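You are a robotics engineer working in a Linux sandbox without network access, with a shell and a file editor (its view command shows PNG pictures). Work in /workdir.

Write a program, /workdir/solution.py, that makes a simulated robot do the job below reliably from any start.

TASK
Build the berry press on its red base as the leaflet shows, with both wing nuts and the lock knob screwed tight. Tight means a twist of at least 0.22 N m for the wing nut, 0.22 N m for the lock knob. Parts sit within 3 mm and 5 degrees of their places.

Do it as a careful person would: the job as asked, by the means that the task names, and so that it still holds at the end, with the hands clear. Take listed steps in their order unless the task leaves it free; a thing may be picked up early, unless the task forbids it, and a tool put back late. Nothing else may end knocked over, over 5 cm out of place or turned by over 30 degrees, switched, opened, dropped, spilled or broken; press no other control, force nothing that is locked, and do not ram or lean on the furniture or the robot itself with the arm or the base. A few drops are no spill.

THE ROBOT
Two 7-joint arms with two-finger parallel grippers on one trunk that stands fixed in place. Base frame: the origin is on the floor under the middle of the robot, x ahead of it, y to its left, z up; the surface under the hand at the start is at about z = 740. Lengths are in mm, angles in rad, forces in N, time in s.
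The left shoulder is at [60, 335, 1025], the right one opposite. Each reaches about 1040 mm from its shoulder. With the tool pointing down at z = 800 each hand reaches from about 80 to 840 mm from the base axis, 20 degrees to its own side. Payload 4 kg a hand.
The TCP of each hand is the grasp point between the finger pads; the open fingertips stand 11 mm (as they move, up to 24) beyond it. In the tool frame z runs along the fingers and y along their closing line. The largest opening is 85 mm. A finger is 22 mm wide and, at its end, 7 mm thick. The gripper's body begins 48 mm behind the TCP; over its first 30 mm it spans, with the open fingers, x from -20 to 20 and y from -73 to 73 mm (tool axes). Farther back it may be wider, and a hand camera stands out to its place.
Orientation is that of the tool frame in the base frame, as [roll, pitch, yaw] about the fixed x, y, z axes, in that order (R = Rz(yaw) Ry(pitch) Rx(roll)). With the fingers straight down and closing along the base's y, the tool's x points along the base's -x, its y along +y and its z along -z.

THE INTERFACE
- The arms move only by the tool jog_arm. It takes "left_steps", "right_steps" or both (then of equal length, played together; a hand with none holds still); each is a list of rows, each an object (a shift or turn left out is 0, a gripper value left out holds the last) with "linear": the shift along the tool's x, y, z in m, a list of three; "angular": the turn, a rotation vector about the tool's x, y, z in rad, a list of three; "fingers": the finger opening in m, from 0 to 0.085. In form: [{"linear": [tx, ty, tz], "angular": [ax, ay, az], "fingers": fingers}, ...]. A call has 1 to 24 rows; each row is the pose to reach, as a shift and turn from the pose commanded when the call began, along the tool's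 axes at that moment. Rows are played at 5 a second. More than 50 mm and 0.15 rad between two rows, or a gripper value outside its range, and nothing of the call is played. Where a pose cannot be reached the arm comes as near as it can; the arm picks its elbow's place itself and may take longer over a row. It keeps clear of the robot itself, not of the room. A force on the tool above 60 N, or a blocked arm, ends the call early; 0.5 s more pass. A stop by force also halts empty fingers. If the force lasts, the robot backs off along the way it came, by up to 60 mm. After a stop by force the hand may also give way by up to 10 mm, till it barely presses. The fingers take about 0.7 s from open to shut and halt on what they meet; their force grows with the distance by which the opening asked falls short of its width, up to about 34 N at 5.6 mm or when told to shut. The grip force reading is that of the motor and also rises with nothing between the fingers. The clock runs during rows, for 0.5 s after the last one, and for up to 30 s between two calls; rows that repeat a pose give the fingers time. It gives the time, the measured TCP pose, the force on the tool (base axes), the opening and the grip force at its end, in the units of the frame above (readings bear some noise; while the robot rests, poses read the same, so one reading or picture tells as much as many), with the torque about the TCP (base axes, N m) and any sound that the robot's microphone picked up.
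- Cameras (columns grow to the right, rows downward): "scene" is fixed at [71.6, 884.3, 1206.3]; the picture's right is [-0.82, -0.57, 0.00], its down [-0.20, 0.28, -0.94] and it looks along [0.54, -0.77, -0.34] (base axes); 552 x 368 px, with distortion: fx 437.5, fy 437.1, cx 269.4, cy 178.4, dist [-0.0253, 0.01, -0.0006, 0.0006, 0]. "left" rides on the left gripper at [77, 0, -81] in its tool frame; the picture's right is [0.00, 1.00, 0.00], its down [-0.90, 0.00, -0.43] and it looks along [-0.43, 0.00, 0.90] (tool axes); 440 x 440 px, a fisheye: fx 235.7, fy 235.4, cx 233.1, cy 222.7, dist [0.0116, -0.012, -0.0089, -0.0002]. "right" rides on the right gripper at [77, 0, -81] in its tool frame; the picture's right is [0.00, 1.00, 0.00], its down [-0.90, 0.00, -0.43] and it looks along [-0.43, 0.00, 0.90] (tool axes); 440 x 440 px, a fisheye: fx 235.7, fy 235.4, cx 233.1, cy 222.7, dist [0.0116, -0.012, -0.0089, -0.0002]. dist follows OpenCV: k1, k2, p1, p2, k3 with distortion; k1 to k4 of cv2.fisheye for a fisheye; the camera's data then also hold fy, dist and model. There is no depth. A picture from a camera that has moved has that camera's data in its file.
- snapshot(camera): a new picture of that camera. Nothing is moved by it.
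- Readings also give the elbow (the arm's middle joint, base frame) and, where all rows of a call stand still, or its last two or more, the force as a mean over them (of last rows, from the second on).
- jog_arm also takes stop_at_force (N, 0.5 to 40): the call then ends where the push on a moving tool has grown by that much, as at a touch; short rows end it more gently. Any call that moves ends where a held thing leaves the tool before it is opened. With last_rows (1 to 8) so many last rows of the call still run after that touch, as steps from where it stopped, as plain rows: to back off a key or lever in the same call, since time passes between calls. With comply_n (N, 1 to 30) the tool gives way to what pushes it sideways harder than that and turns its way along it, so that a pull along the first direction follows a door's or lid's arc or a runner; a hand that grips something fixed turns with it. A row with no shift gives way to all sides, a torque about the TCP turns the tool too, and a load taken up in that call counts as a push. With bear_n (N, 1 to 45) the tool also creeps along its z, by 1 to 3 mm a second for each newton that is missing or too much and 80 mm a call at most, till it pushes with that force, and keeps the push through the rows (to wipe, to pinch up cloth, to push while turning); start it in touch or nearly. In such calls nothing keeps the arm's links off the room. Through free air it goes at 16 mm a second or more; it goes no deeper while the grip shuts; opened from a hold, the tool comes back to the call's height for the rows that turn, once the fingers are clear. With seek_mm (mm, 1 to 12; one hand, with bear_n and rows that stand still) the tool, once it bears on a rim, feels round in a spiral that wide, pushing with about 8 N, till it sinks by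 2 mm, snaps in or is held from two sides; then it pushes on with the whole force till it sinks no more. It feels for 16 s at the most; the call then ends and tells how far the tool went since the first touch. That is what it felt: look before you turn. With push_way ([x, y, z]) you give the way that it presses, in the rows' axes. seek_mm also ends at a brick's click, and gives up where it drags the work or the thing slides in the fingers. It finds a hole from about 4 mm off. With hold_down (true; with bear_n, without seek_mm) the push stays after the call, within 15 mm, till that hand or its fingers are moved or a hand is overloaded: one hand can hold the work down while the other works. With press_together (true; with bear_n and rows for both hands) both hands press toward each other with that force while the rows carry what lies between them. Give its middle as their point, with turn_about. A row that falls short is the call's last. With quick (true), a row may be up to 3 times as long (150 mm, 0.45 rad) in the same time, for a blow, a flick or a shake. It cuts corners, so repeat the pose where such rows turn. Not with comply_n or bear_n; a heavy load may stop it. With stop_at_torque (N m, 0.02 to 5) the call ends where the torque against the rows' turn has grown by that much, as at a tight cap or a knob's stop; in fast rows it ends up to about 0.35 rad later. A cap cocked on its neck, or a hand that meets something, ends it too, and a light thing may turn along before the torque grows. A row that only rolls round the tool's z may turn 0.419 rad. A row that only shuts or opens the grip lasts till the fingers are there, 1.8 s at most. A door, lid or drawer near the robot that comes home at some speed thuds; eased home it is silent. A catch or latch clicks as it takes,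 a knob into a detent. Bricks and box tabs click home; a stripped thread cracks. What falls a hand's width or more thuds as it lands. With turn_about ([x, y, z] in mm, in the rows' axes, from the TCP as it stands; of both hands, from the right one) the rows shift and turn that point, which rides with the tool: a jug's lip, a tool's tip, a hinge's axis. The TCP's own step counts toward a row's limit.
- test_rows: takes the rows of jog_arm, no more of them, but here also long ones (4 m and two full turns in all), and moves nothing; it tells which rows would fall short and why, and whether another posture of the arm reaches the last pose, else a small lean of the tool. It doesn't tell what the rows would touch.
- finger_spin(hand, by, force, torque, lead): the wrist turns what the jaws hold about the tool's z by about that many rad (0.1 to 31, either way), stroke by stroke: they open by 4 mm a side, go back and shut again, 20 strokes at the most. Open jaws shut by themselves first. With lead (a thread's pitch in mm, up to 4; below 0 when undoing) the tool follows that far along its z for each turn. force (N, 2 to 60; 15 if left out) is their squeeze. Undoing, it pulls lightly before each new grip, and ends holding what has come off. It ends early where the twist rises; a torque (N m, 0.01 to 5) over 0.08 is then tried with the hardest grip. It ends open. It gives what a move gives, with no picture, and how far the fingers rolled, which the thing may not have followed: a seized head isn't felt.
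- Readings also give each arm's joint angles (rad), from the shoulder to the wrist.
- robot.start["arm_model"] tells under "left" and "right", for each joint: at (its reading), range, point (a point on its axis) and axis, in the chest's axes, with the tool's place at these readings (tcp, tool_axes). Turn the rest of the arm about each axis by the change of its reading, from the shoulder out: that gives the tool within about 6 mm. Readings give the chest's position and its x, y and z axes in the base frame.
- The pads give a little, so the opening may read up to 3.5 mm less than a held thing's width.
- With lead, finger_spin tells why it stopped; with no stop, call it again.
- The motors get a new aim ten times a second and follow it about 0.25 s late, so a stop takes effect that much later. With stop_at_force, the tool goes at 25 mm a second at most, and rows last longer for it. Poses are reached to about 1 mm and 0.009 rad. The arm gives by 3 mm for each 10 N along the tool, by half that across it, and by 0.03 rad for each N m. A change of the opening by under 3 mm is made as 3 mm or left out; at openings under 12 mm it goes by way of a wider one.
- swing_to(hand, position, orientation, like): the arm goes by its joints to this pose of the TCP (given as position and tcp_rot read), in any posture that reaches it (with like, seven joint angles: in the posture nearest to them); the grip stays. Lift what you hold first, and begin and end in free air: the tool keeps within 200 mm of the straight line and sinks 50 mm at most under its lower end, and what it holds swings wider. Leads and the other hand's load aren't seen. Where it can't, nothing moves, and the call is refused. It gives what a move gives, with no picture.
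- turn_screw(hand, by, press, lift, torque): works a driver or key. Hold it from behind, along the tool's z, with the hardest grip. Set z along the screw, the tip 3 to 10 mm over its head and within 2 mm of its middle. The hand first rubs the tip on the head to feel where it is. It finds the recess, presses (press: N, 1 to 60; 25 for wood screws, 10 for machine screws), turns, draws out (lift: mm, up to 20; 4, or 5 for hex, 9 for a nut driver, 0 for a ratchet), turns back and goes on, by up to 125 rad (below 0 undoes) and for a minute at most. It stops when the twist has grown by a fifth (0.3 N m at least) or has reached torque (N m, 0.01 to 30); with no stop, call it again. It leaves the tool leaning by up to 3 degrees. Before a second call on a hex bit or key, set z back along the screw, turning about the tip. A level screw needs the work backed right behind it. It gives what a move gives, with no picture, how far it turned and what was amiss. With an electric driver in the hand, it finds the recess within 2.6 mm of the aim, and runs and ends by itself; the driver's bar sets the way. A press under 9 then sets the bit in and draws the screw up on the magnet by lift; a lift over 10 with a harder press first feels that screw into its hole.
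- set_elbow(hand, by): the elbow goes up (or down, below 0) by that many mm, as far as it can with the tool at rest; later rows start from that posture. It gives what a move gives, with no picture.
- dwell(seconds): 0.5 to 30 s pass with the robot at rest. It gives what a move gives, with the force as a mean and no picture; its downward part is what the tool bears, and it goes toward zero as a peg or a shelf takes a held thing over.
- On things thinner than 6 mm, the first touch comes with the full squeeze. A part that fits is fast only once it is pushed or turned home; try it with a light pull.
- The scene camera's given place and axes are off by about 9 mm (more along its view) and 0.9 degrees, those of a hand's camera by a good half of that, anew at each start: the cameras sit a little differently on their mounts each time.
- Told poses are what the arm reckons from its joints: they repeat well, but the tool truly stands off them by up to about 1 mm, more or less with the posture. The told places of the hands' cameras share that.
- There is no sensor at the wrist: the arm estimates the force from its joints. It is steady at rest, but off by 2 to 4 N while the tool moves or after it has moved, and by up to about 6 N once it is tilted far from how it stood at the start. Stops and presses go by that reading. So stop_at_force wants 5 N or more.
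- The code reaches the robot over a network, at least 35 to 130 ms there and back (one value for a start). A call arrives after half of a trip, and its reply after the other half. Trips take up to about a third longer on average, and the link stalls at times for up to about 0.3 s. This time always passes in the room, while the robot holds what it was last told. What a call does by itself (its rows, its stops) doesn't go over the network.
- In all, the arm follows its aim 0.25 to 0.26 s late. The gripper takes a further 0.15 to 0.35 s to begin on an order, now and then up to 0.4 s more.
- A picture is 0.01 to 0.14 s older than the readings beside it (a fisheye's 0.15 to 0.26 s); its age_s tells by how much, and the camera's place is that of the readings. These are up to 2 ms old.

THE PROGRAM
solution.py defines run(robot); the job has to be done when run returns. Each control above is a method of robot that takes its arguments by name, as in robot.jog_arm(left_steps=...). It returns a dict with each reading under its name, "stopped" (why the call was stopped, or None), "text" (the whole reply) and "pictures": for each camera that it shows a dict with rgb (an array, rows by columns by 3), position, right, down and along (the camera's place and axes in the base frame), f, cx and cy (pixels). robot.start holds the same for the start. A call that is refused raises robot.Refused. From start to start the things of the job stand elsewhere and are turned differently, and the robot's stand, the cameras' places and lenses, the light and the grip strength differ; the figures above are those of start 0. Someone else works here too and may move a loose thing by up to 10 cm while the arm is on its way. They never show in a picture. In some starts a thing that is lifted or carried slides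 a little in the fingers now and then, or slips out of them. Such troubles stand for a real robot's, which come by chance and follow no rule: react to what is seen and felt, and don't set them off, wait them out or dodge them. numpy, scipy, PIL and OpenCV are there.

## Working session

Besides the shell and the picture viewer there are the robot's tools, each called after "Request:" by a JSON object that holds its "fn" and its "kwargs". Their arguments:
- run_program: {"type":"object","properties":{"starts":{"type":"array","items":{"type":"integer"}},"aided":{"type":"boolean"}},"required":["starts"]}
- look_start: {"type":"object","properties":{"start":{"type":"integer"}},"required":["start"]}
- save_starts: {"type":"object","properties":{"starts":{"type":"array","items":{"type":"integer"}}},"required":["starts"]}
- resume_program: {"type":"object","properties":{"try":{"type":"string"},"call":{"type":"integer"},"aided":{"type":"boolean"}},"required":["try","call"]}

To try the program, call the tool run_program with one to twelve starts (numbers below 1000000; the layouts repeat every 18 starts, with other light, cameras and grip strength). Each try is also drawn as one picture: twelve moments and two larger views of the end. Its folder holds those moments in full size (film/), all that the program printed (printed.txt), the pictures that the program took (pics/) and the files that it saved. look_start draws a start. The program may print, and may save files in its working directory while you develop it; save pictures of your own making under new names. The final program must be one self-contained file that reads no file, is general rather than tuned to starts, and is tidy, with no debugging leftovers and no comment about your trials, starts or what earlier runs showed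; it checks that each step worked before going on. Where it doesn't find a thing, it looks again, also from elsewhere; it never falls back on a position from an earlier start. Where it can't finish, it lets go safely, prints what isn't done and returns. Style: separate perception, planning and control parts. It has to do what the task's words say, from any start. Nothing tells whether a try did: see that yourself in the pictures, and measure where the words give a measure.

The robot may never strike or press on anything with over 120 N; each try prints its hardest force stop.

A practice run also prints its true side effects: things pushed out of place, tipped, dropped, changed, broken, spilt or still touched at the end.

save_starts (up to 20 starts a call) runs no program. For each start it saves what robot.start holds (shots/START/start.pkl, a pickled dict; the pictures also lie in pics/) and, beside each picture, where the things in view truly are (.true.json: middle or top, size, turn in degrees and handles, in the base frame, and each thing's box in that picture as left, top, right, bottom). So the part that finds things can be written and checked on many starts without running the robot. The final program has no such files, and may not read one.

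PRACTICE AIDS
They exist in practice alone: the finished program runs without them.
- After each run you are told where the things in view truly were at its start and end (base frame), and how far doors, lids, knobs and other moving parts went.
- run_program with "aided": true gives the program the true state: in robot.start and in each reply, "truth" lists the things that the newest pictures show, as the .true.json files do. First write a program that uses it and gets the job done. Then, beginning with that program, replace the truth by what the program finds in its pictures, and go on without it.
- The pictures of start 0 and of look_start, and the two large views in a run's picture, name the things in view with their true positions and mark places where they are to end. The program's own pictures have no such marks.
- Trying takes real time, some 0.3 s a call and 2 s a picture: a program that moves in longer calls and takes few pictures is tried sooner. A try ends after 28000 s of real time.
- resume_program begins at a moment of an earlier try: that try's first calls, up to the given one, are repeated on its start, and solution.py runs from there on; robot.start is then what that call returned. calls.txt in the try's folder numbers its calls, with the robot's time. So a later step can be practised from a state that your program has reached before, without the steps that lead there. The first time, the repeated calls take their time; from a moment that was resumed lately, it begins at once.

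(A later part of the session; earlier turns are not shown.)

```bash
cd /workdir; cat src/e_control.py; cat dev/lk.py
```

```text
# ======================================================================================
# Control: the arms, their travel through the room, and looking around
# ======================================================================================

class Mishap(Exception):
    """A step went wrong; it can be tried again."""


class Load:
    """A thing in a hand: its pose in the tool frame, the width that is held and the opening that frees it."""

    def __init__(self, kind, held, width, opening):
        self.kind, self.held, self.width, self.opening = kind, held, width, opening

    @property
    def grasp(self):
        return Grasps([inverse(self.held)], [self.width], [self.opening], [0.0])


class Arm:
    """One arm: its readings, its camera, and what it holds. Moves start from the measured pose."""

    def __init__(self, robot, side):
        self.robot, self.side, self.chain = robot, side, Chain(robot.start, side)
        self.mount, self.gain = CAMERA, np.ones(3)
        self.load, self.parked = None, False
        self.read(robot.start)

    def read(self, reply):
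        def reading(name):
            return np.array(reply[f'{self.side}_{name}'], float)

        self.pose = pose(reading('position'), Rotation.from_euler('xyz', reading('tcp_rot')).as_matrix())
        self.posture, self.width = reading('joint angles'), float(reading('gripper_width'))
        self.force, self.moment = reading('contact_force'), reading('moment')
        self.stopped = reply.get('stopped')

    @property
    def load_points(self):
        if not self.load:
            return np.zeros((0, 3))
        skin = self.load.kind.skin
        return carry(self.load.held, skin[::len(skin) // 200 + 1])

    @property
    def carried(self):
        return Thing(self.load.kind, self.pose @ self.load.held)

    @property
    def holds(self):
        return bool(self.load) and self.width > 0.4 * self.load.width

    def jog(self, moves, fingers=None, **options):
        """One call of rows, given as poses in the tool frame; tells whether it ran to its end."""
        rows = [{'linear': (T[:3, 3] / 1000).tolist(), 'angular': turn_between(np.eye(4), T).tolist()} for T in moves]
        for row in rows if fingers is not None else ():
            row['fingers'] = float(min(fingers, 85)) / 1000
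        try:
            self.read(self.robot.jog_arm(**{f'{self.side}_steps': rows}, **options))
        except self.robot.Refused as refusal:
            raise Mishap(f'the move was refused ({refusal})') from None
        return not self.stopped

    def play(self, path, fingers=None, **options):
        """Jog through the poses; tells whether the hand got to the last one."""
        for part in np.array_split(path, (len(path) + 23) // 24) if len(path) else ():
            if not self.jog(inverse(self.pose) @ part, fingers, **options):
                return False
            if norm((self.pose - part[-1])[:3, 3]) > 6.5:
                return False
        return True

    def go(self, goal, step=STEP, **options):
        return self.play(stepped([self.pose, goal], step, TURN), **options)

    def roll(self, angle, step=ROLL, **options):
        """Turn the hand about its fingers' axis."""
        angles = np.linspace(0, angle, int(abs(angle) / step) + 2)[1:]
        return self.jog([pose(turn=Z * a) for a in angles], **options)

    def grip(self, width):
        for _ in range(3):
            before = self.width
            self.jog([np.eye(4)] * 2, width)
            if abs(self.width - width) < 2 or abs(self.width - before) < 1:
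                break

    def seek(self, radius):
        """Press the load down and feel round for the hole that it belongs in."""
        self.jog([np.eye(4)] * 3, bear_n=8, seek_mm=radius, push_way=(-Z @ self.pose[:3, :3]).tolist())

    def swing(self, goal, posture, halvings=3):
        """Go to a pose by the joints, in shorter legs where that is refused; tells whether the hand got there."""
        R = goal[:3, :3]
        angles = [np.arctan2(R[2, 1], R[2, 2]), np.arctan2(-R[2, 0], np.hypot(R[0, 0], R[1, 0])), np.arctan2(R[1, 0], R[0, 0])]
        try:
            self.read(self.robot.swing_to(hand=self.side, position=goal[:3, 3].tolist(), orientation=[float(a) for a in angles],
                                          like=posture.tolist()))
        except self.robot.Refused as refusal:
            self.stopped, half = str(refusal), (self.posture + posture) / 2
            legs = (self.chain.forward(half[None])[0][0], half), (goal, posture)
            return halvings > 0 and all(self.swing(*leg, halvings - 1) for leg in legs)
        return not self.stopped

    def rest(self, seconds=0.5):
        self.read(self.robot.dwell(seconds=seconds))

    def picture(self):
        self.rest()
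        return self.robot.snapshot(camera=self.side)['pictures'][self.side]

    def view_of(self, picture, tool, width):
        view = View(picture, camera_pose(picture, tool, self.mount), [(round(width), tool)])
        view.gain = self.gain
        return view

    def look(self):
        return self.view_of(self.picture(), self.pose, self.width)


class Crew:
    """Both arms; one works while the other is parked."""

    def __init__(self, robot):
        self.arms = [Arm(robot, side) for side in SIDES]
        self.room = Room(guess_table(robot.start['pictures'].values()), self.arms)

    def travel(self, arm, goal, posture, onward=(), fingers=None):
        for other in self.arms:
            if other is not arm:
                self.park(other)
        arm.parked = False
        self.follow(arm, goal, posture, onward, fingers)

    def follow(self, arm, goal, posture, onward=(), fingers=None):
        width = round(max(arm.width, fingers or 0))
        route = self.room.route(arm, goal, posture, onward, width)
        path = self.room.way_to_the_open(arm, width) if route is None else None
        if path is not None and arm.play(path):
            route = self.room.route(arm, goal, posture, onward, width)
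        if route is None or not (arm.play(route[0], fingers) and all(arm.swing(*stop) for stop in route[1])):
            if not arm.load or route is None or arm.holds:
                self.room.failures.append(onward[0] if len(onward) else goal)
            raise Mishap('no free route' if route is None else f'halted on the way ({arm.stopped})')
        if fingers is not None and abs(arm.width - fingers) > 2:
            arm.grip(fingers)

    def park(self, arm):
        if not arm.parked:
            self.follow(arm, *self.room.homes[arm])
            arm.parked = True


class Lookout:
    """Takes the hands' cameras where they are needed and keeps the room's things up to date."""

    STATIONS = [(-190, 450), (60, 450), (60, 225), (-190, 225), (-190, 0), (60, 0),
                (60, -225), (-190, -225), (-190, -430), (60, -430)]

    def __init__(self, crew):
        self.crew, self.room, self.arms = crew, crew.room, crew.arms
        self.fixed, self.doubted, self.rounds = [], [], 0

    @property
    def missing(self):
        present = [thing.kind for thing in self.room.things] + [arm.load.kind for arm in self.arms if arm.load]
        return {kind: count - present.count(kind) for kind, count in STOCK.items() if count > present.count(kind)}

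    def visit(self, way):
        """Go to a vantage and take a picture there; nothing if that fails."""
        if way is None:
            return []
        try:
            self.crew.travel(way.arm, way.tool, way.posture, fingers=85)
        except Mishap:
            return []
        return [(way.arm, way.arm.picture(), way.arm.pose)]

    def tour(self, stations):
        """Pictures from over the stations; each arm takes those that are nearer to it."""
        eyes = carry(self.room.table.pose, stations)
        nearest = np.argmin([norm(eyes - arm.chain.shoulder) for arm in self.arms], axis=0)
        shots = []
        for k, arm in enumerate(self.arms):
            for eye in eyes[nearest == k]:
                shots += self.visit(self.room.overhead([arm], eye))
        return shots

    def views_of(self, shots):
        views = [arm.view_of(picture, tool, 85) for arm, picture, tool in shots]
        for view in views:
            view.balance(self.room.table.pose)
        return views

    def first_survey(self):
        """Find the cameras' places on the hands, the table, and all that is on it."""
        room = self.room
        room.floor = TABLE_Z + 235
        shots = self.tour([(*station, 365) for station in self.STATIONS])
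        for arm in self.arms[::-1]:
            middle = np.clip(carry(inverse(room.table.pose), arm.chain.shoulder + 450 * X)[:2], [-200, -300], [-100, 300])
            for shift in lattice([-50, 50], [0, -110, 110], [380]):
                if sum(shot[0] is arm for shot in shots) < 7:
                    shots += self.visit(room.overhead([arm], carry(room.table.pose, np.r_[middle, 0] + shift)))
            arm.mount = calibrate_mount([picture for owner, picture, _ in shots if owner is arm])
        room.floor = TABLE_Z
        room.table.fit(self.views_of(shots), [20, 20, 0.01, 1e-4, 1e-4, 0.05], widths=(8, 6, 4, 3, 2, 1))
        views = self.views_of(shots)
        for arm in self.arms:
            arm.gain = np.median([view.gain for view, shot in zip(views, shots) if shot[0] is arm], axis=0)
        room.things = [find_leaflet(views, room.table)]
        self.search_table(views)
        self.search_hiders(set(self.missing) - {REST})
        for bar in [thing for thing in room.things if thing.kind is CROSSBAR and REST in self.missing]:
            room.things.append(Thing(REST, aimed(np.r_[bar.middle[:2], TABLE_Z], Z, bar.pose[:3, 0])))

    def search_table(self, views):
        self.search(views, self.room.table.pose @ pose([-70, 0, 0]), TABLE_HALF + [-45, 25], 3.0)

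    def search(self, views, window, half, cell):
        """Check the loose things in a window against new views, then look there for what is missing."""
        room = self.room
        for thing in room.without(*self.fixed):
            if thing.kind in PARTS and (abs(carry(inverse(window), thing.middle)[:2]) < half).all():
                fresh = best_fit(thing.kind, thing.pose, views, room.without(thing))
                room.things = room.without(thing) + [fresh] * int(fresh.score > least_score(thing.kind))
        phantoms = [thing for thing in self.doubted if sum(norm(thing.middle - other.middle) < 12 for other in self.doubted) > 2]
        room.things += find_things(views, window, half, cell, self.missing, room.table, room.things + phantoms)
        for thing in room.without(*self.fixed):
            settle(thing, room.without(thing))

    def around(self, target, distance, count, skip=()):
        """Views of a spot from several sides."""
        shots, eyes = [], []
        for _ in range(count):
            way = self.room.viewpoint(self.arms, target, distance, eyes, skip)
            eyes += [way.eye] if way else []
            shots += self.visit(way)
        return self.views_of(shots)

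    def search_near(self, spot):
        spot = np.r_[spot[:2], TABLE_Z]
        views = self.around(spot, 320, 3)
        if views:
            self.search(views, pose(spot), np.array([150, 150]), 2.0)

    def search_everywhere(self, kind):
        """Look for a missing thing: all over the table, then closely round the things that may hide it."""
        self.rounds += 1
        shift = 45 * heading(2.4 * self.rounds) + 380 * Z
        self.search_table(self.views_of(self.tour([shift + [x, y, 0] for x, y in self.STATIONS])))
        self.search_hiders({kind})

    def search_hiders(self, kinds):
        for kind in (BASE, RACK, HOOP, CROSSBAR, SLEEVE, PLUNGER):
            for hider in [thing for thing in self.room.without(*self.fixed) if thing.kind is kind and kinds & set(self.missing)]:
                self.search_near(hider.middle)
from data import *
import sol
from sol import *
KINDS={k.name:k for k in [*STOCK,LEAFLET,TABLE]}
def looks(run):
    d=glob.glob(f'/workdir/runs/{run}')[0]; out=[]
    with open(d+'/looks.pkl','rb') as f:
        while True:
            try: L=pickle.load(f)
            except EOFError: break
            v=View.__new__(View); v.__dict__.update(L['view']); v.rgb=cv2.imdecode(v.rgb,1); L['view']=v
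            L['things']=[Thing(KINDS[t[0]],t[1]) for t in L['things']]; out.append(L)
    return out
def true_of(L,kind,near):
    c=[t for t in L['truth'] if NAMES.get(t['name'].split()[-1])==kind.name]
    return min(c,key=lambda t:norm(t['centre']-near)) if c else None
def sheet(ims,cols,name):
    while len(ims)%cols: ims.append(0*ims[0])
    cv2.imwrite('/workdir/view/'+name+'.png',np.vstack([np.hstack(ims[i:i+cols]) for i in range(0,len(ims),cols)]))
def label(im,s): cv2.putText(im,str(s),(4,16),0,.5,(0,255,255),1,cv2.LINE_AA); return im
def state(run,call=10**9):
    d=glob.glob(f'/workdir/runs/{run}')[0]
    n=max(k for k in (int(f.split('_')[-1][:-4]) for f in glob.glob(d+'/state_*.pkl')) if k<=call)
    st=pickle.load(open(f'{d}/state_{n}.pkl','rb')); st['T']=[]
    for nme,T,su,co,sh in st['things']:
        t=Thing(KINDS[nme],T); t.support,t.colour,t.shown=su,co,sh; st['T'].append(t)
    st['tab']=Thing(TABLE,st['table']); return st
def pics(run,a,b,st,width=85):
    """views of the pictures between two calls"""
    d=glob.glob(f'/workdir/runs/{run}')[0]; out=[]
    rows=[l.split() for l in open(d+'/calls.log') if ' snapshot ' in l]
    files=sorted((int(f.split('/')[-1].split('_')[0]),f) for f in glob.glob(d+'/pics/*.json') if 'true' not in f)
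    for r,(n,f) in zip(rows,[x for x in files if x[0]]):
        n=int(r[0])
        if a<=n<=b:
            p=json.load(open(f)); p['rgb']=cv2.imread(f[:-4]+'png')[...,::-1].copy(); side='left' in f.split('/')[-1]
            tool=told_pose(p)@inverse(CAMERA); v=View(p,tool@st['arms'][1-side][0],[(width,tool)]); v.gain=st['arms'][1-side][1]; v.balance(st['table']); v.n=n; out.append(v)
    return out
```

```bash
cd /workdir; cat src/d_planning.py | head -400
```

```text
# ======================================================================================
# Planning: arm postures, grasps, free room, and routes
# ======================================================================================

SIDES = ('left', 'right')
UPPER_ARM, FOREARM, WRIST_TO_TCP, LONGEST_REACH = 420.8, 314.4, 309.5, 723.0
SWIVELS = np.array([0.0, 0.45, -0.45, 0.9, -0.9])
STEP, TURN, ROLL = 43.0, 0.128, 0.39
STAND_OFF, LIFT, HOVER = 75.0, 60.0, 14.0
TRAVEL_HEIGHTS = (0, 110, 190, 260, 320, 380)
HOPELESS = 9.0


def skew(v):
    return np.cross(np.eye(3), v)


def zyz_angles(R):
    """Both sets of angles that give R as turns about z, y and z."""
    first = np.stack([np.arctan2(R[..., 1, 2], R[..., 0, 2]), np.arccos(np.clip(R[..., 2, 2], -1, 1)),
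                      np.arctan2(R[..., 2, 1], -R[..., 2, 0])], -1)
    return first, first * [1, -1, 1] + np.where(first > 0, -np.pi, np.pi) * [1, 0, 1]


class Chain:
    """An arm's kinematics."""

    def __init__(self, start, side):
        model = start['arm_model'][side]
        chest = pose(start['chest position'], np.array(start['chest axes'], float).T)
        self.told, (self.low, self.high) = np.array(model['at']), np.array(model['range']).T
        self.points, self.axes = carry(chest, model['point']), unit(model['axis']) @ chest[:3, :3].T
        self.tool = chest @ aimed(model['tcp'], model['tool_axes'][2], np.array(model['tool_axes'][0]))
        tool, points, axes = (part[0] for part in self.forward(np.zeros((1, 7))))
        self.shoulder, self.upright_tool = points[1], tool[:3, :3]
        self.signs = np.sign([axis @ (Y if k % 2 else Z) for k, axis in enumerate(axes)])

    def forward(self, postures):
        """Tool poses, and points on the joints' axes with those axes."""
        turn = postures - self.told
        T = np.tile(np.eye(4), (len(postures), 1, 1))
        points, axes = np.zeros((2, len(postures), 7, 3))
        for k, (point, axis) in enumerate(zip(self.points, self.axes)):
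            points[:, k], axes[:, k] = T[:, :3, :3] @ point + T[:, :3, 3], T[:, :3, :3] @ axis
            K, angle = skew(axis), turn[:, k, None, None]
            T[:, :3, :3] = T[:, :3, :3] @ (np.eye(3) + np.sin(angle) * K + (1 - np.cos(angle)) * (K @ K))
            T[:, :3, 3] = points[:, k] - T[:, :3, :3] @ point
        return T @ self.tool, points, axes

    def stretch(self, tools):
        return norm(backed(tools, WRIST_TO_TCP)[..., :3, 3] - self.shoulder)

    def postures(self, tools):
        """For each tool pose, a posture per elbow swivel and wrist side, and its strain (inf: out of reach)."""
        line = (backed(tools, WRIST_TO_TCP)[:, :3, 3] - self.shoulder)[:, None]
        far, u = norm(line), unit(line)
        bend = np.arccos(np.clip((far ** 2 - UPPER_ARM ** 2 - FOREARM ** 2) / (2 * UPPER_ARM * FOREARM), -1, 1))
        lift = np.arctan2(FOREARM * np.sin(bend), UPPER_ARM + FOREARM * np.cos(bend))[..., None]
        up = unit(Z - u * u[..., 2:])
        out = up * np.cos(SWIVELS)[:, None] + np.cross(u, up) * np.sin(SWIVELS)[:, None]
        across = np.cross(out, u)

        def frame(angle):
            return np.stack([u * np.sin(angle) - out * np.cos(angle), across, u * np.cos(angle) + out * np.sin(angle)], -1)

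        one, other = zyz_angles(frame(lift))
        shoulder = np.where(abs(one[..., 2:]) < abs(other[..., 2:]), one, other)
        arm = np.concatenate([shoulder, np.broadcast_to(bend[..., None], shoulder.shape[:2] + (1,))], -1)
        wrists = zyz_angles(frame(lift - bend[..., None]).swapaxes(-1, -2) @ (tools[:, None, :3, :3] @ self.upright_tool.T))
        q = np.concatenate([np.concatenate([arm, wrist], -1) for wrist in wrists], 1) * self.signs
        room = np.minimum(q - self.low, self.high - q)
        strain = (ramp(room, 0.5, 0.1) ** 2).sum(-1) * 0.6 + ramp(far, 670, LONGEST_REACH) ** 2 + np.tile(SWIVELS, 2) ** 2
        return q, np.where((room.min(-1) > 0.1) & (far < LONGEST_REACH), strain + 0.15 * abs(q[..., 4]), np.inf)

    def slack(self, postures):
        """How far the joints stay from their limits."""
        return np.minimum(postures - self.low, self.high - postures).min()

    def elbows(self, postures):
        pan, lean = (postures * self.signs).T[:2]
        return self.shoulder + UPPER_ARM * np.column_stack([np.sin(lean) * np.cos(pan), np.sin(lean) * np.sin(pan), np.cos(lean)])

    def nearer(self, posture, tool, share=1.0):
        """The posture after one least step toward a tool pose, and how far off it was before."""
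        T, points, axes = (part[0] for part in self.forward(posture[None]))
        error = np.r_[(tool - T)[:3, 3] / 1000, turn_between(T, tool)]
        J = np.hstack([np.cross(axes, T[:3, 3] - points) / 1000, axes]).T
        return posture + share * J.T @ np.linalg.solve(J @ J.T + 1e-5 * np.eye(6), error), norm(error)

    def arc(self, vias, start, goal):
        """Postures and tool poses from start to goal when all joints turn evenly from via to via."""
        spent = np.r_[0, np.cumsum(abs(np.diff(vias, axis=0)).max(1) + 1e-6)]
        share = np.linspace(0, 1, int(spent[-1] / 0.06) + 3)
        postures = np.column_stack([np.interp(share * spent[-1], spent, joint) for joint in np.transpose(vias)])
        tools = self.forward(postures)[0]
        tools = shifted(tools, np.outer(1 - share, (start - tools[0])[:3, 3]) + np.outer(share, (goal - tools[-1])[:3, 3]))
        return postures, np.concatenate([[start], tools[1:-1], [goal]])

    def track(self, posture, tools):
        """The postures that the arm takes as it follows tool poses, or None where it would fall short."""
        path = [posture]
        for tool in self.forward(posture[None])[0] @ inverse(tools[0]) @ tools[1:]:
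            for share in (0.5, 1, 1):
                posture, error = self.nearer(posture, tool, share)
            if error > 0.01 or self.slack(posture) < 0.04 or posture[3] < 0.25 or abs(posture - path[-1]).max() > 0.6:
                return None
            path.append(posture)

    def arm_balls(self, postures):
        """Middles of balls that hold the upper arm and the forearm."""
        _, points, _ = self.forward(postures)
        shoulder, elbow, wrist = points[:, 1:2], points[:, 3:4], points[:, 5:6]
        share = np.linspace(0, 1, 6)[:, None]
        return np.concatenate([shoulder + (elbow - shoulder) * share[2:], elbow + (wrist - elbow) * share[1:]], 1)


ARM_RADIUS = 56.0


@functools.lru_cache(maxsize=None)
def gripper_balls(width):
    """Balls (middle, radius) that fill the hand, in the tool frame."""
    y, tip = width / 2, fingertip(width)
    groups = [(lattice([-11, -5.5, 0, 5.5, 11], [y, y + 7], [tip]), 0), (lattice([-11, 11], [y, y + 7], tip - np.arange(4, 25, 4)), 0),
              (lattice([-7.5, -2.5, 2.5, 7.5], [y + 3.5], tip - np.arange(3.5, 36, 6)), 3.5),
              (lattice([-3, 3], [y + 8.5], tip - np.arange(11, 42, 7)), 5)]
    for a, b, half in finger_links(width):
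        groups.append(([[x, *spot] for x in (7 - half, half - 7) for spot in np.linspace(a, b, 4)], 8))
    groups += [(np.array(points) * [1, -1, 1], radius) for points, radius in groups]
    groups += [(lattice([0], [-9, 9], [-63]), 15), (lattice([0], [-20, 20], [-80]), 24),
               (lattice([0], [0], np.arange(-112, -250, -26)), 44), (lattice([0], [0], [-275, -310]), 52),
               (lattice([-40], [0], [-95, -112]), 22), ([[82, 0, -97]], 24), ([[62, 0, -110], [45, 0, -120]], 15),
               (lattice([56], [-25, 0, 25], [-155]), 26)]
    return np.vstack([np.column_stack([points, np.full(len(points), radius)]) for points, radius in groups])


class Grasps:
    """Tool poses in a thing's frame, with the width that is held, the opening round it and a cost."""

    def __init__(self, poses, widths, openings, costs):
        self.poses, self.widths, self.openings, self.costs = map(np.array, (poses, widths, openings, costs))

    def drawn_back(self, by):
        return Grasps(backed(self.poses, by), self.widths, self.openings, self.costs + 0.6 * by)

    def only(self, rows):
        return Grasps(self.poses[rows], self.widths[rows], self.openings[rows], self.costs[rows])


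def pinches(kind, spots, closing, ahead, width, tilts, depths, plays=(12,), wanted_area=120, cost=0.0):
    """Grasps that close along an axis on spots of a thing; tilts (degrees) turn the fingers about that axis,
    depths say how far the tips pass the spot, plays how much wider the fingers come."""
    tip = fingertip(width)
    pad = lattice(np.arange(-9.75, 10, 1.5), [width / 2 - 0.9], tip - np.arange(1.25, 30, 1.5))
    rows = []
    for spot, tilt, depth in itertools.product(spots, np.radians(tilts), depths):
        z = Rotation.from_rotvec(closing * tilt).apply(ahead)
        for side in (1, -1):
            G = aimed(spot + z * (depth - tip), z, np.cross(side * closing, z))
            area = min((kind.shape.gap(carry(G, pad * [1, s, 1]), 0, 1) < 0).sum() * 2.25 for s in (1, -1))
            for play in plays if area > 0.4 * wanted_area else ():
                balls = gripper_balls(width + play)
                points = np.vstack([carry(backed(G, back), balls[:, :3]) for back in (0, 12)])
                if kind.shape.gap(points, np.tile(balls[:, 3], 2), 2).min() > 1.5:
                    rows.append((G, width, width + play, cost + 3 * ramp(area, wanted_area, 0) ** 2 * 2 + ramp(play, 14, 0)))
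    return rows


def in_sight(points, width):
    """Which points, given in the tool frame, the hand's camera sees."""
    return (unit(points - CAMERA[:3, 3]) @ CAMERA[:3, 2] > 0.66) & ~gripper_shape(width).hides(points, CAMERA[:3, 3])


@functools.lru_cache(maxsize=None)
def grasps_of(kind):
    """The grasps on a kind of thing, leaving out those that its symmetry repeats."""
    def upright(rows, tilt_cost):
        return [(G, width, opening, cost + tilt_cost * np.arccos(np.clip(-G[2, 2], -1, 1))) for G, width, opening, cost in rows]

    few, many = [0, -12, 12, -24, 24, -36, 36], [0, 12, 24, 36, 48, 60, 75, 90]
    if kind is STAVE:
        rows = (pinches(kind, [Z * 55], Y, -Z, 36, range(0, 40, 10), (6, 9, 14), (7, 14))
                + pinches(kind, [Z * 46], X, -Z, 12, range(0, 90, 10), (8, 14), (10,), 240)
                + pinches(kind, [Z * 0, Z * 25], X, -Z, 12, (60, 90), (8,), (10,), 240))
        for tilt in (20, 30, 38, 45, 52, 60, 70, 80, 90):
            corner = 11 * heading(np.radians(tilt))
            spots = [X * (corner[0] - 4.2) + Z * (corner[1] + lowest) for lowest in (46, 42, 37, 31, 24, 10, -11)]
            rows += pinches(kind, spots, Y, -Z, 36, [tilt], [0], (7, 14))
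        foot = lattice([-6, 6], [-18, 18], [-50, -65, -80])
        rows = [(G, width, opening, cost + 1.5 * (1 - in_sight(carry(inverse(G), foot), width).mean())
                 + 2 * ramp(norm((G @ CAMERA)[:2, 3]), 70, 20)) for G, width, opening, cost in rows]
    elif kind is HOOP:
        rows = upright(pinches(kind, [X * 62.8 + Z * 21], X, -Z, 19, few, (6, 8), (12,), 12), 1)
    elif kind is SLEEVE:
        rows = upright(pinches(kind, [X * 44.2 + Z * 121], X, -Z, 4.6, few + [-50, 50, -65, 65], (5, 8), (12,), 30), 1)
    elif kind is PLUNGER:
        rows = upright(pinches(kind, [Z * 116], X, -Z, 31, many, (6, 12), (8, 16), 90), 1)
    elif kind is CROSSBAR:
        rows = upright(pinches(kind, [Z * 78], X, -Z, 10, many[:5], (4, 6.5), (16,), 110)
                       + pinches(kind, [Z * 78], Y, -Z, 10, many[:5], (4, 6.5), (16,), 110, cost=0.6)
                       + pinches(kind, [Z * 52], X, -Z, 14, many[3:], (4, 9), (18,), 100, cost=0.8), 1)
    elif kind is NUT:
        rows = upright(pinches(kind, [Z * 20.5], X, -Z, 43.6, (0, 12, 24, 156, 168, 180), (7, 10), (10,), 4), 1)
        for lean in (0, 8, -8, 16, -16, 25, -25, 35):
            spot = Y * (8.5 - 11 * abs(np.sin(np.radians(lean)))) + Z * (20.5 - 5 * np.sign(lean))
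            level = pinches(kind, [spot], X, -Z, 43.6, [90 - lean], [0], (10,), 4, cost=abs(lean) / 5)
            rows += level + [(pose(turn=Z * roll) @ G, 42, 54, cost + 1) for G, _, _, cost in level for roll in (NUT_ROLL, -NUT_ROLL)]
    elif kind is HANDLE:
        rolls = [Rotation.from_rotvec(X * roll).apply([Y, -Z]) for roll in (-0.8, 0.8)]
        rows = upright(pinches(kind, [Z * 9.25], Y, -Z, 23, many[:5], (2, 5, 7), (14,), 200)
                       + pinches(kind, [Z * 9.25], Z, -Y, 18.5, many[:3], (5, 8), (14,), 200), 1)
        rows += [row for y, z in rolls for row in pinches(kind, [X * 27 + Z * 9.25], y, z, 7.6, (0, 20), (3, 5), (8,), 40, cost=2)]
    else:
        rows = upright(pinches(kind, [Z * 19], X, -Z, 29, many + [110, 135, 160, 180], (4, 7), (14,), 50), 1)
        rows += pinches(kind, [Z * 15.5], X, -Z, 29, (118, 125, 132), (3, 5), (14,), 25, cost=3)
        rows = [(G, width, opening, cost + 2 * ramp(unit((G @ CAMERA)[:3, 3])[2], 0.8, 0.9)) for G, width, opening, cost in rows]
    return Grasps(*zip(*rows))


def turns_of(kind):
    """The turns of a thing in itself that leave it as good for a grasp or a seat."""
    return np.array([pose(turn=Z * k * np.pi / 12) @ twin for k in range(24 if kind.round else 1) for twin in kind.twins])


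class Seat:
    """Where a part goes: `on` what, how high over that thing's origin, how far above this it first
    meets the press (`entry`) and is clear of it all round, and where the hand may let go (the first is best)."""

    def __init__(self, on, height, entry, releases, clear=None):
        self.on, self.height, self.entry, self.releases = on, height, entry, releases
        self.clear = clear or entry + HOVER

    def places(self, seats, costs):
        """The poses in which to let go over these seats, their costs, and the rise from there to the hover."""
        places = np.concatenate([shifted(seats, Z * release) for release in self.releases])
        return places, np.concatenate([costs + k for k in range(len(self.releases))]), self.clear - self.releases[0]


SEATS = {STAVE: Seat(BASE, 97.5, 23, (13, 15.5), 128), HOOP: Seat(BASE, 136, 19, (7, 10)), SLEEVE: Seat(BASE, 40, 119, (5, 9)),
         PLUNGER: Seat(BASE, 40, 125, (1,)), CROSSBAR: Seat(BASE, BAR_HEIGHT, 28, (1,)), NUT: Seat(BASE, 213.75, 4.25, (0.5,)),
         HANDLE: Seat(CROSSBAR, 70, 29, (1,)), KNOB: Seat(CROSSBAR, 95.5, 3.5, (0.5,))}
PARTS = list(SEATS)


def seats_of(kind, carrier):
    if kind is STAVE:
        spots = [pose(turn=Z * k * np.pi / 4) @ pose(X * SLOT_RADIUS) for k in range(8)]
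    elif kind is NUT:
        spots = [pose(X * x, Z * k * np.pi / 8) for x in (POST_X, -POST_X) for k in range(8)]
    else:
        spots = [np.eye(4)]
    return shifted(carrier.pose @ np.array(spots), Z * SEATS[kind].height)


class Twist:
    """How a nut or knob is turned: how far it sinks, the height of its centre when it is down, the fingers' opening,
    how far their tips may pass that centre, the hand's possible rolls, and half a stroke.
    A fork turns about the tool's axis and is lifted between strokes; a grip turns about the thread's."""

    def __init__(self, sink, centre, opening, depths, rolls, window, fork):
        self.sink, self.centre, self.opening = sink, centre, opening
        self.depths, self.rolls, self.window, self.fork = depths, rolls, window, fork

    def turned(self, tool, centre, angle):
        return turned(tool, angle * (tool[:3, 2] if self.fork else -Z), centre)

    def rehearsal(self, tool, centre):
        """Poses that stand for all that the hand does."""
        there = [self.turned(tool, centre, angle) for angle in np.linspace(-self.window, self.window, 13)]
        back = [backed(T, 36 * self.fork) for T in there]
        return np.array(there[6:] + back[::-1] + there[:7] + [backed(tool, 45)])


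TWISTS = {NUT: Twist(8.25, 15, 25, (7.5, 5, 2.5), np.arange(8) * np.pi / 4, 1.95, True),
          KNOB: Twist(7, 23, 40, (13, 10), (0, np.pi), 0.9, False)}


def pushed(thing, contact, way, runs):
    """The poses of a thing that a fingertip pushes along the table, without slipping, by these runs."""
    T, poses = thing.pose, []
    spread = 0.7 * norm((carry(T, thing.kind.corners) - thing.middle)[:, :2]).max()
    for done, run in zip([0, *runs], runs):
        finger = contact + way * done
        lever = (finger - carry(T, thing.kind.middle)) * [1, 1, 0]
        spin = np.cross(lever, way) * (run - done) / (spread ** 2 + lever @ lever)
        T = shifted(turned(T, spin, finger), way * (run - done))
        poses.append(T)
    return np.array(poses)


class Ways:
    """A table of ways to have a hand at a thing; each column is an array."""

    def __init__(self, **columns):
        self.__dict__.update(columns)

    def __len__(self):
        return len(self.cost)

    def __bool__(self):
        return np.size(self.cost) > 0

    def __getitem__(self, rows):
        return Ways(**{name: column[rows] for name, column in self.__dict__.items()})

    def cheapest_first(self):
        return self[np.argsort(self.cost)[:np.isfinite(self.cost).sum()]]


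class Room:
    """What is known of the room: the table, the things on it, the walls round it, and the arms."""

    def __init__(self, table, arms):
        self.table, self.arms, self.things = table, arms, []
        self.floor, self.failures, self.shoved_from = TABLE_Z, [], []
        self.homes = {arm: self.parking(arm.chain) for arm in arms}

    def parking(self, chain):
        """A pose and posture in which an arm waits, as far out to its side as the walls allow."""
        for ahead, out in ((130, 210), (190, 150), (230, 70), (240, 0)):
            home = aimed(chain.shoulder + [ahead, out * np.sign(chain.shoulder[1]), 70], -Z, X)
            if self.hand_gap(home[None], 85, cap=60)[0] > 50:
                break
        return home, chain.postures(home[None])[0][0, 0]

    def without(self, *things):
        return [thing for thing in self.things if thing not in things]

    def gap(self, points, radii, skip=(), cap=8.0):
        """Free room round each of several sets of balls (the last two axes of `points` are one set).
        The table's height is known so well that the room over it counts double."""
        flat = points.reshape(-1, 3)
        radii = np.broadcast_to(radii, points.shape[:-1]).ravel()
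        x, y, _ = carry(inverse(self.table.pose), flat).T
        beside = np.maximum(abs(x) - TABLE_HALF[0], abs(y) - TABLE_HALF[1])
        walls = np.minimum(TABLE_HALF[0] - x, np.minimum(TABLE_HALF[1] + y, TABLE_HALF[1] + 200 - y))
        gaps = np.minimum(np.minimum(np.maximum(2 * (flat[:, 2] - self.floor) - radii, beside), walls) - radii, cap)
        for thing in self.without(*skip):
            gaps = np.minimum(gaps, thing.gap(flat, radii, cap))
        return gaps.reshape(points.shape[:-1]).min(-1)

    def hand_gap(self, tools, widths, skip=(), cap=8.0):
        gaps, widths = np.zeros(len(tools)), np.broadcast_to(widths, len(tools))
        for width in np.unique(widths):
            balls, rows = gripper_balls(width), np.nonzero(widths == width)[0]
            for part in np.array_split(rows, len(rows) // 400 + 1):
                gaps[part] = self.gap(carry(tools[part], balls[:, :3]), balls[:, 3], skip, cap)
        return gaps

    def arm_gap(self, arm, postures, tools, parked=False):
        """Free room round an arm's links, and between the arm with its hand and the rest of the robot,
        the other arm being where it is, or else parked."""
        other = self.arms[1 - self.arms.index(arm)]
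        tool, posture = self.homes[other] if parked else (other.pose, other.posture)
        hand = np.array([[0, 0, -z] for z in (20, 90, 160, 230)] + [[60, 0, -115]])
        mine = arm.chain.arm_balls(postures)
        theirs = np.vstack([other.chain.arm_balls(posture[None])[0], carry(tool, hand),
                            np.linspace(arm.chain.shoulder, other.chain.shoulder, 8)[1:] - Z * 150])
        apart = norm(np.concatenate([mine, carry(tools, hand)], 1)[:, :, None] - theirs).min((1, 2))
        return np.minimum(self.gap(mine, ARM_RADIUS, cap=60), apart - 2 * ARM_RADIUS - 15)

    def reachable(self, arm, tools, detours=()):
        """The easiest posture at each tool pose from which the arm can also go to its detours, and its strain."""
        postures, strains, choice = np.zeros((len(tools), 7)), np.full(len(tools), np.inf), np.zeros(len(tools), int)
        rows = np.nonzero(np.max([arm.chain.stretch(T) for T in (tools, *detours)], axis=0) < LONGEST_REACH)[0]
        if len(rows):
            q, strain = arm.chain.postures(tools[rows])
            for T in detours:
                there, more = arm.chain.postures(T[rows])
                strain = np.where(abs(there - q).max(-1) < 1.2, np.maximum(strain, more), np.inf)
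            fine = np.nonzero(np.isfinite(strain))
            wall = carry(inverse(self.table.pose), arm.chain.elbows(q[fine]))[:, 1] + TABLE_HALF[1]
            strain[fine] += np.where(wall > ARM_RADIUS + 25, ramp(wall, 170, 80), np.inf)
            best = strain.argmin(1)
            postures[rows], strains[rows] = q[np.arange(len(q)), best], strain.min(1)
            choice[rows] = best
        for T in (tools, *detours[:1]):
            rows = np.nonzero(np.isfinite(strains))[0]
            if len(rows):
                there = arm.chain.postures(T[rows])[0][np.arange(len(rows)), choice[rows]]
                gap = self.arm_gap(arm, there, T[rows], parked=True)
                strains[rows] += np.where(gap > 20, ramp(gap, 60, 20), np.inf)
        for failure in self.failures:
            strains += 3 * ramp(norm(tools[:, :3, 3] - failure[:3, 3]), 40, 15) * ramp(norm(norm((tools - failure)[:, :3, :3])), 0.7, 0.2)
        return postures, strains

    def ways(self, kind, places, costs, grasps, *demands, **more):
        """All free ways to hold a thing at some places, cheapest first."""
        turns = turns_of(kind)
        place, turn, grasp = np.indices((len(places), len(turns), len(grasps.poses))).reshape(3, -1)
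        body = (places[:, None] @ turns)[place, turn]
        tool = body @ grasps.poses[grasp]
        low = carry(tool, [[0, 0, -112], [82, 0, -97]])[..., 2] - [44, 24]
        cost = grasps.costs[grasp] / 2 + np.array(costs)[place] + np.arccos(np.clip(-tool[:, 2, 2], -1, 1)) ** 2
        ways = Ways(place=place, grasp=grasp, body=body, tool=tool, cost=cost,
                    width=grasps.widths[grasp], opening=grasps.openings[grasp])
        return self.free(ways[(tool[:, 2, 2] < 0.1) & (low.min(1) > TABLE_Z)], *demands, **more)
```

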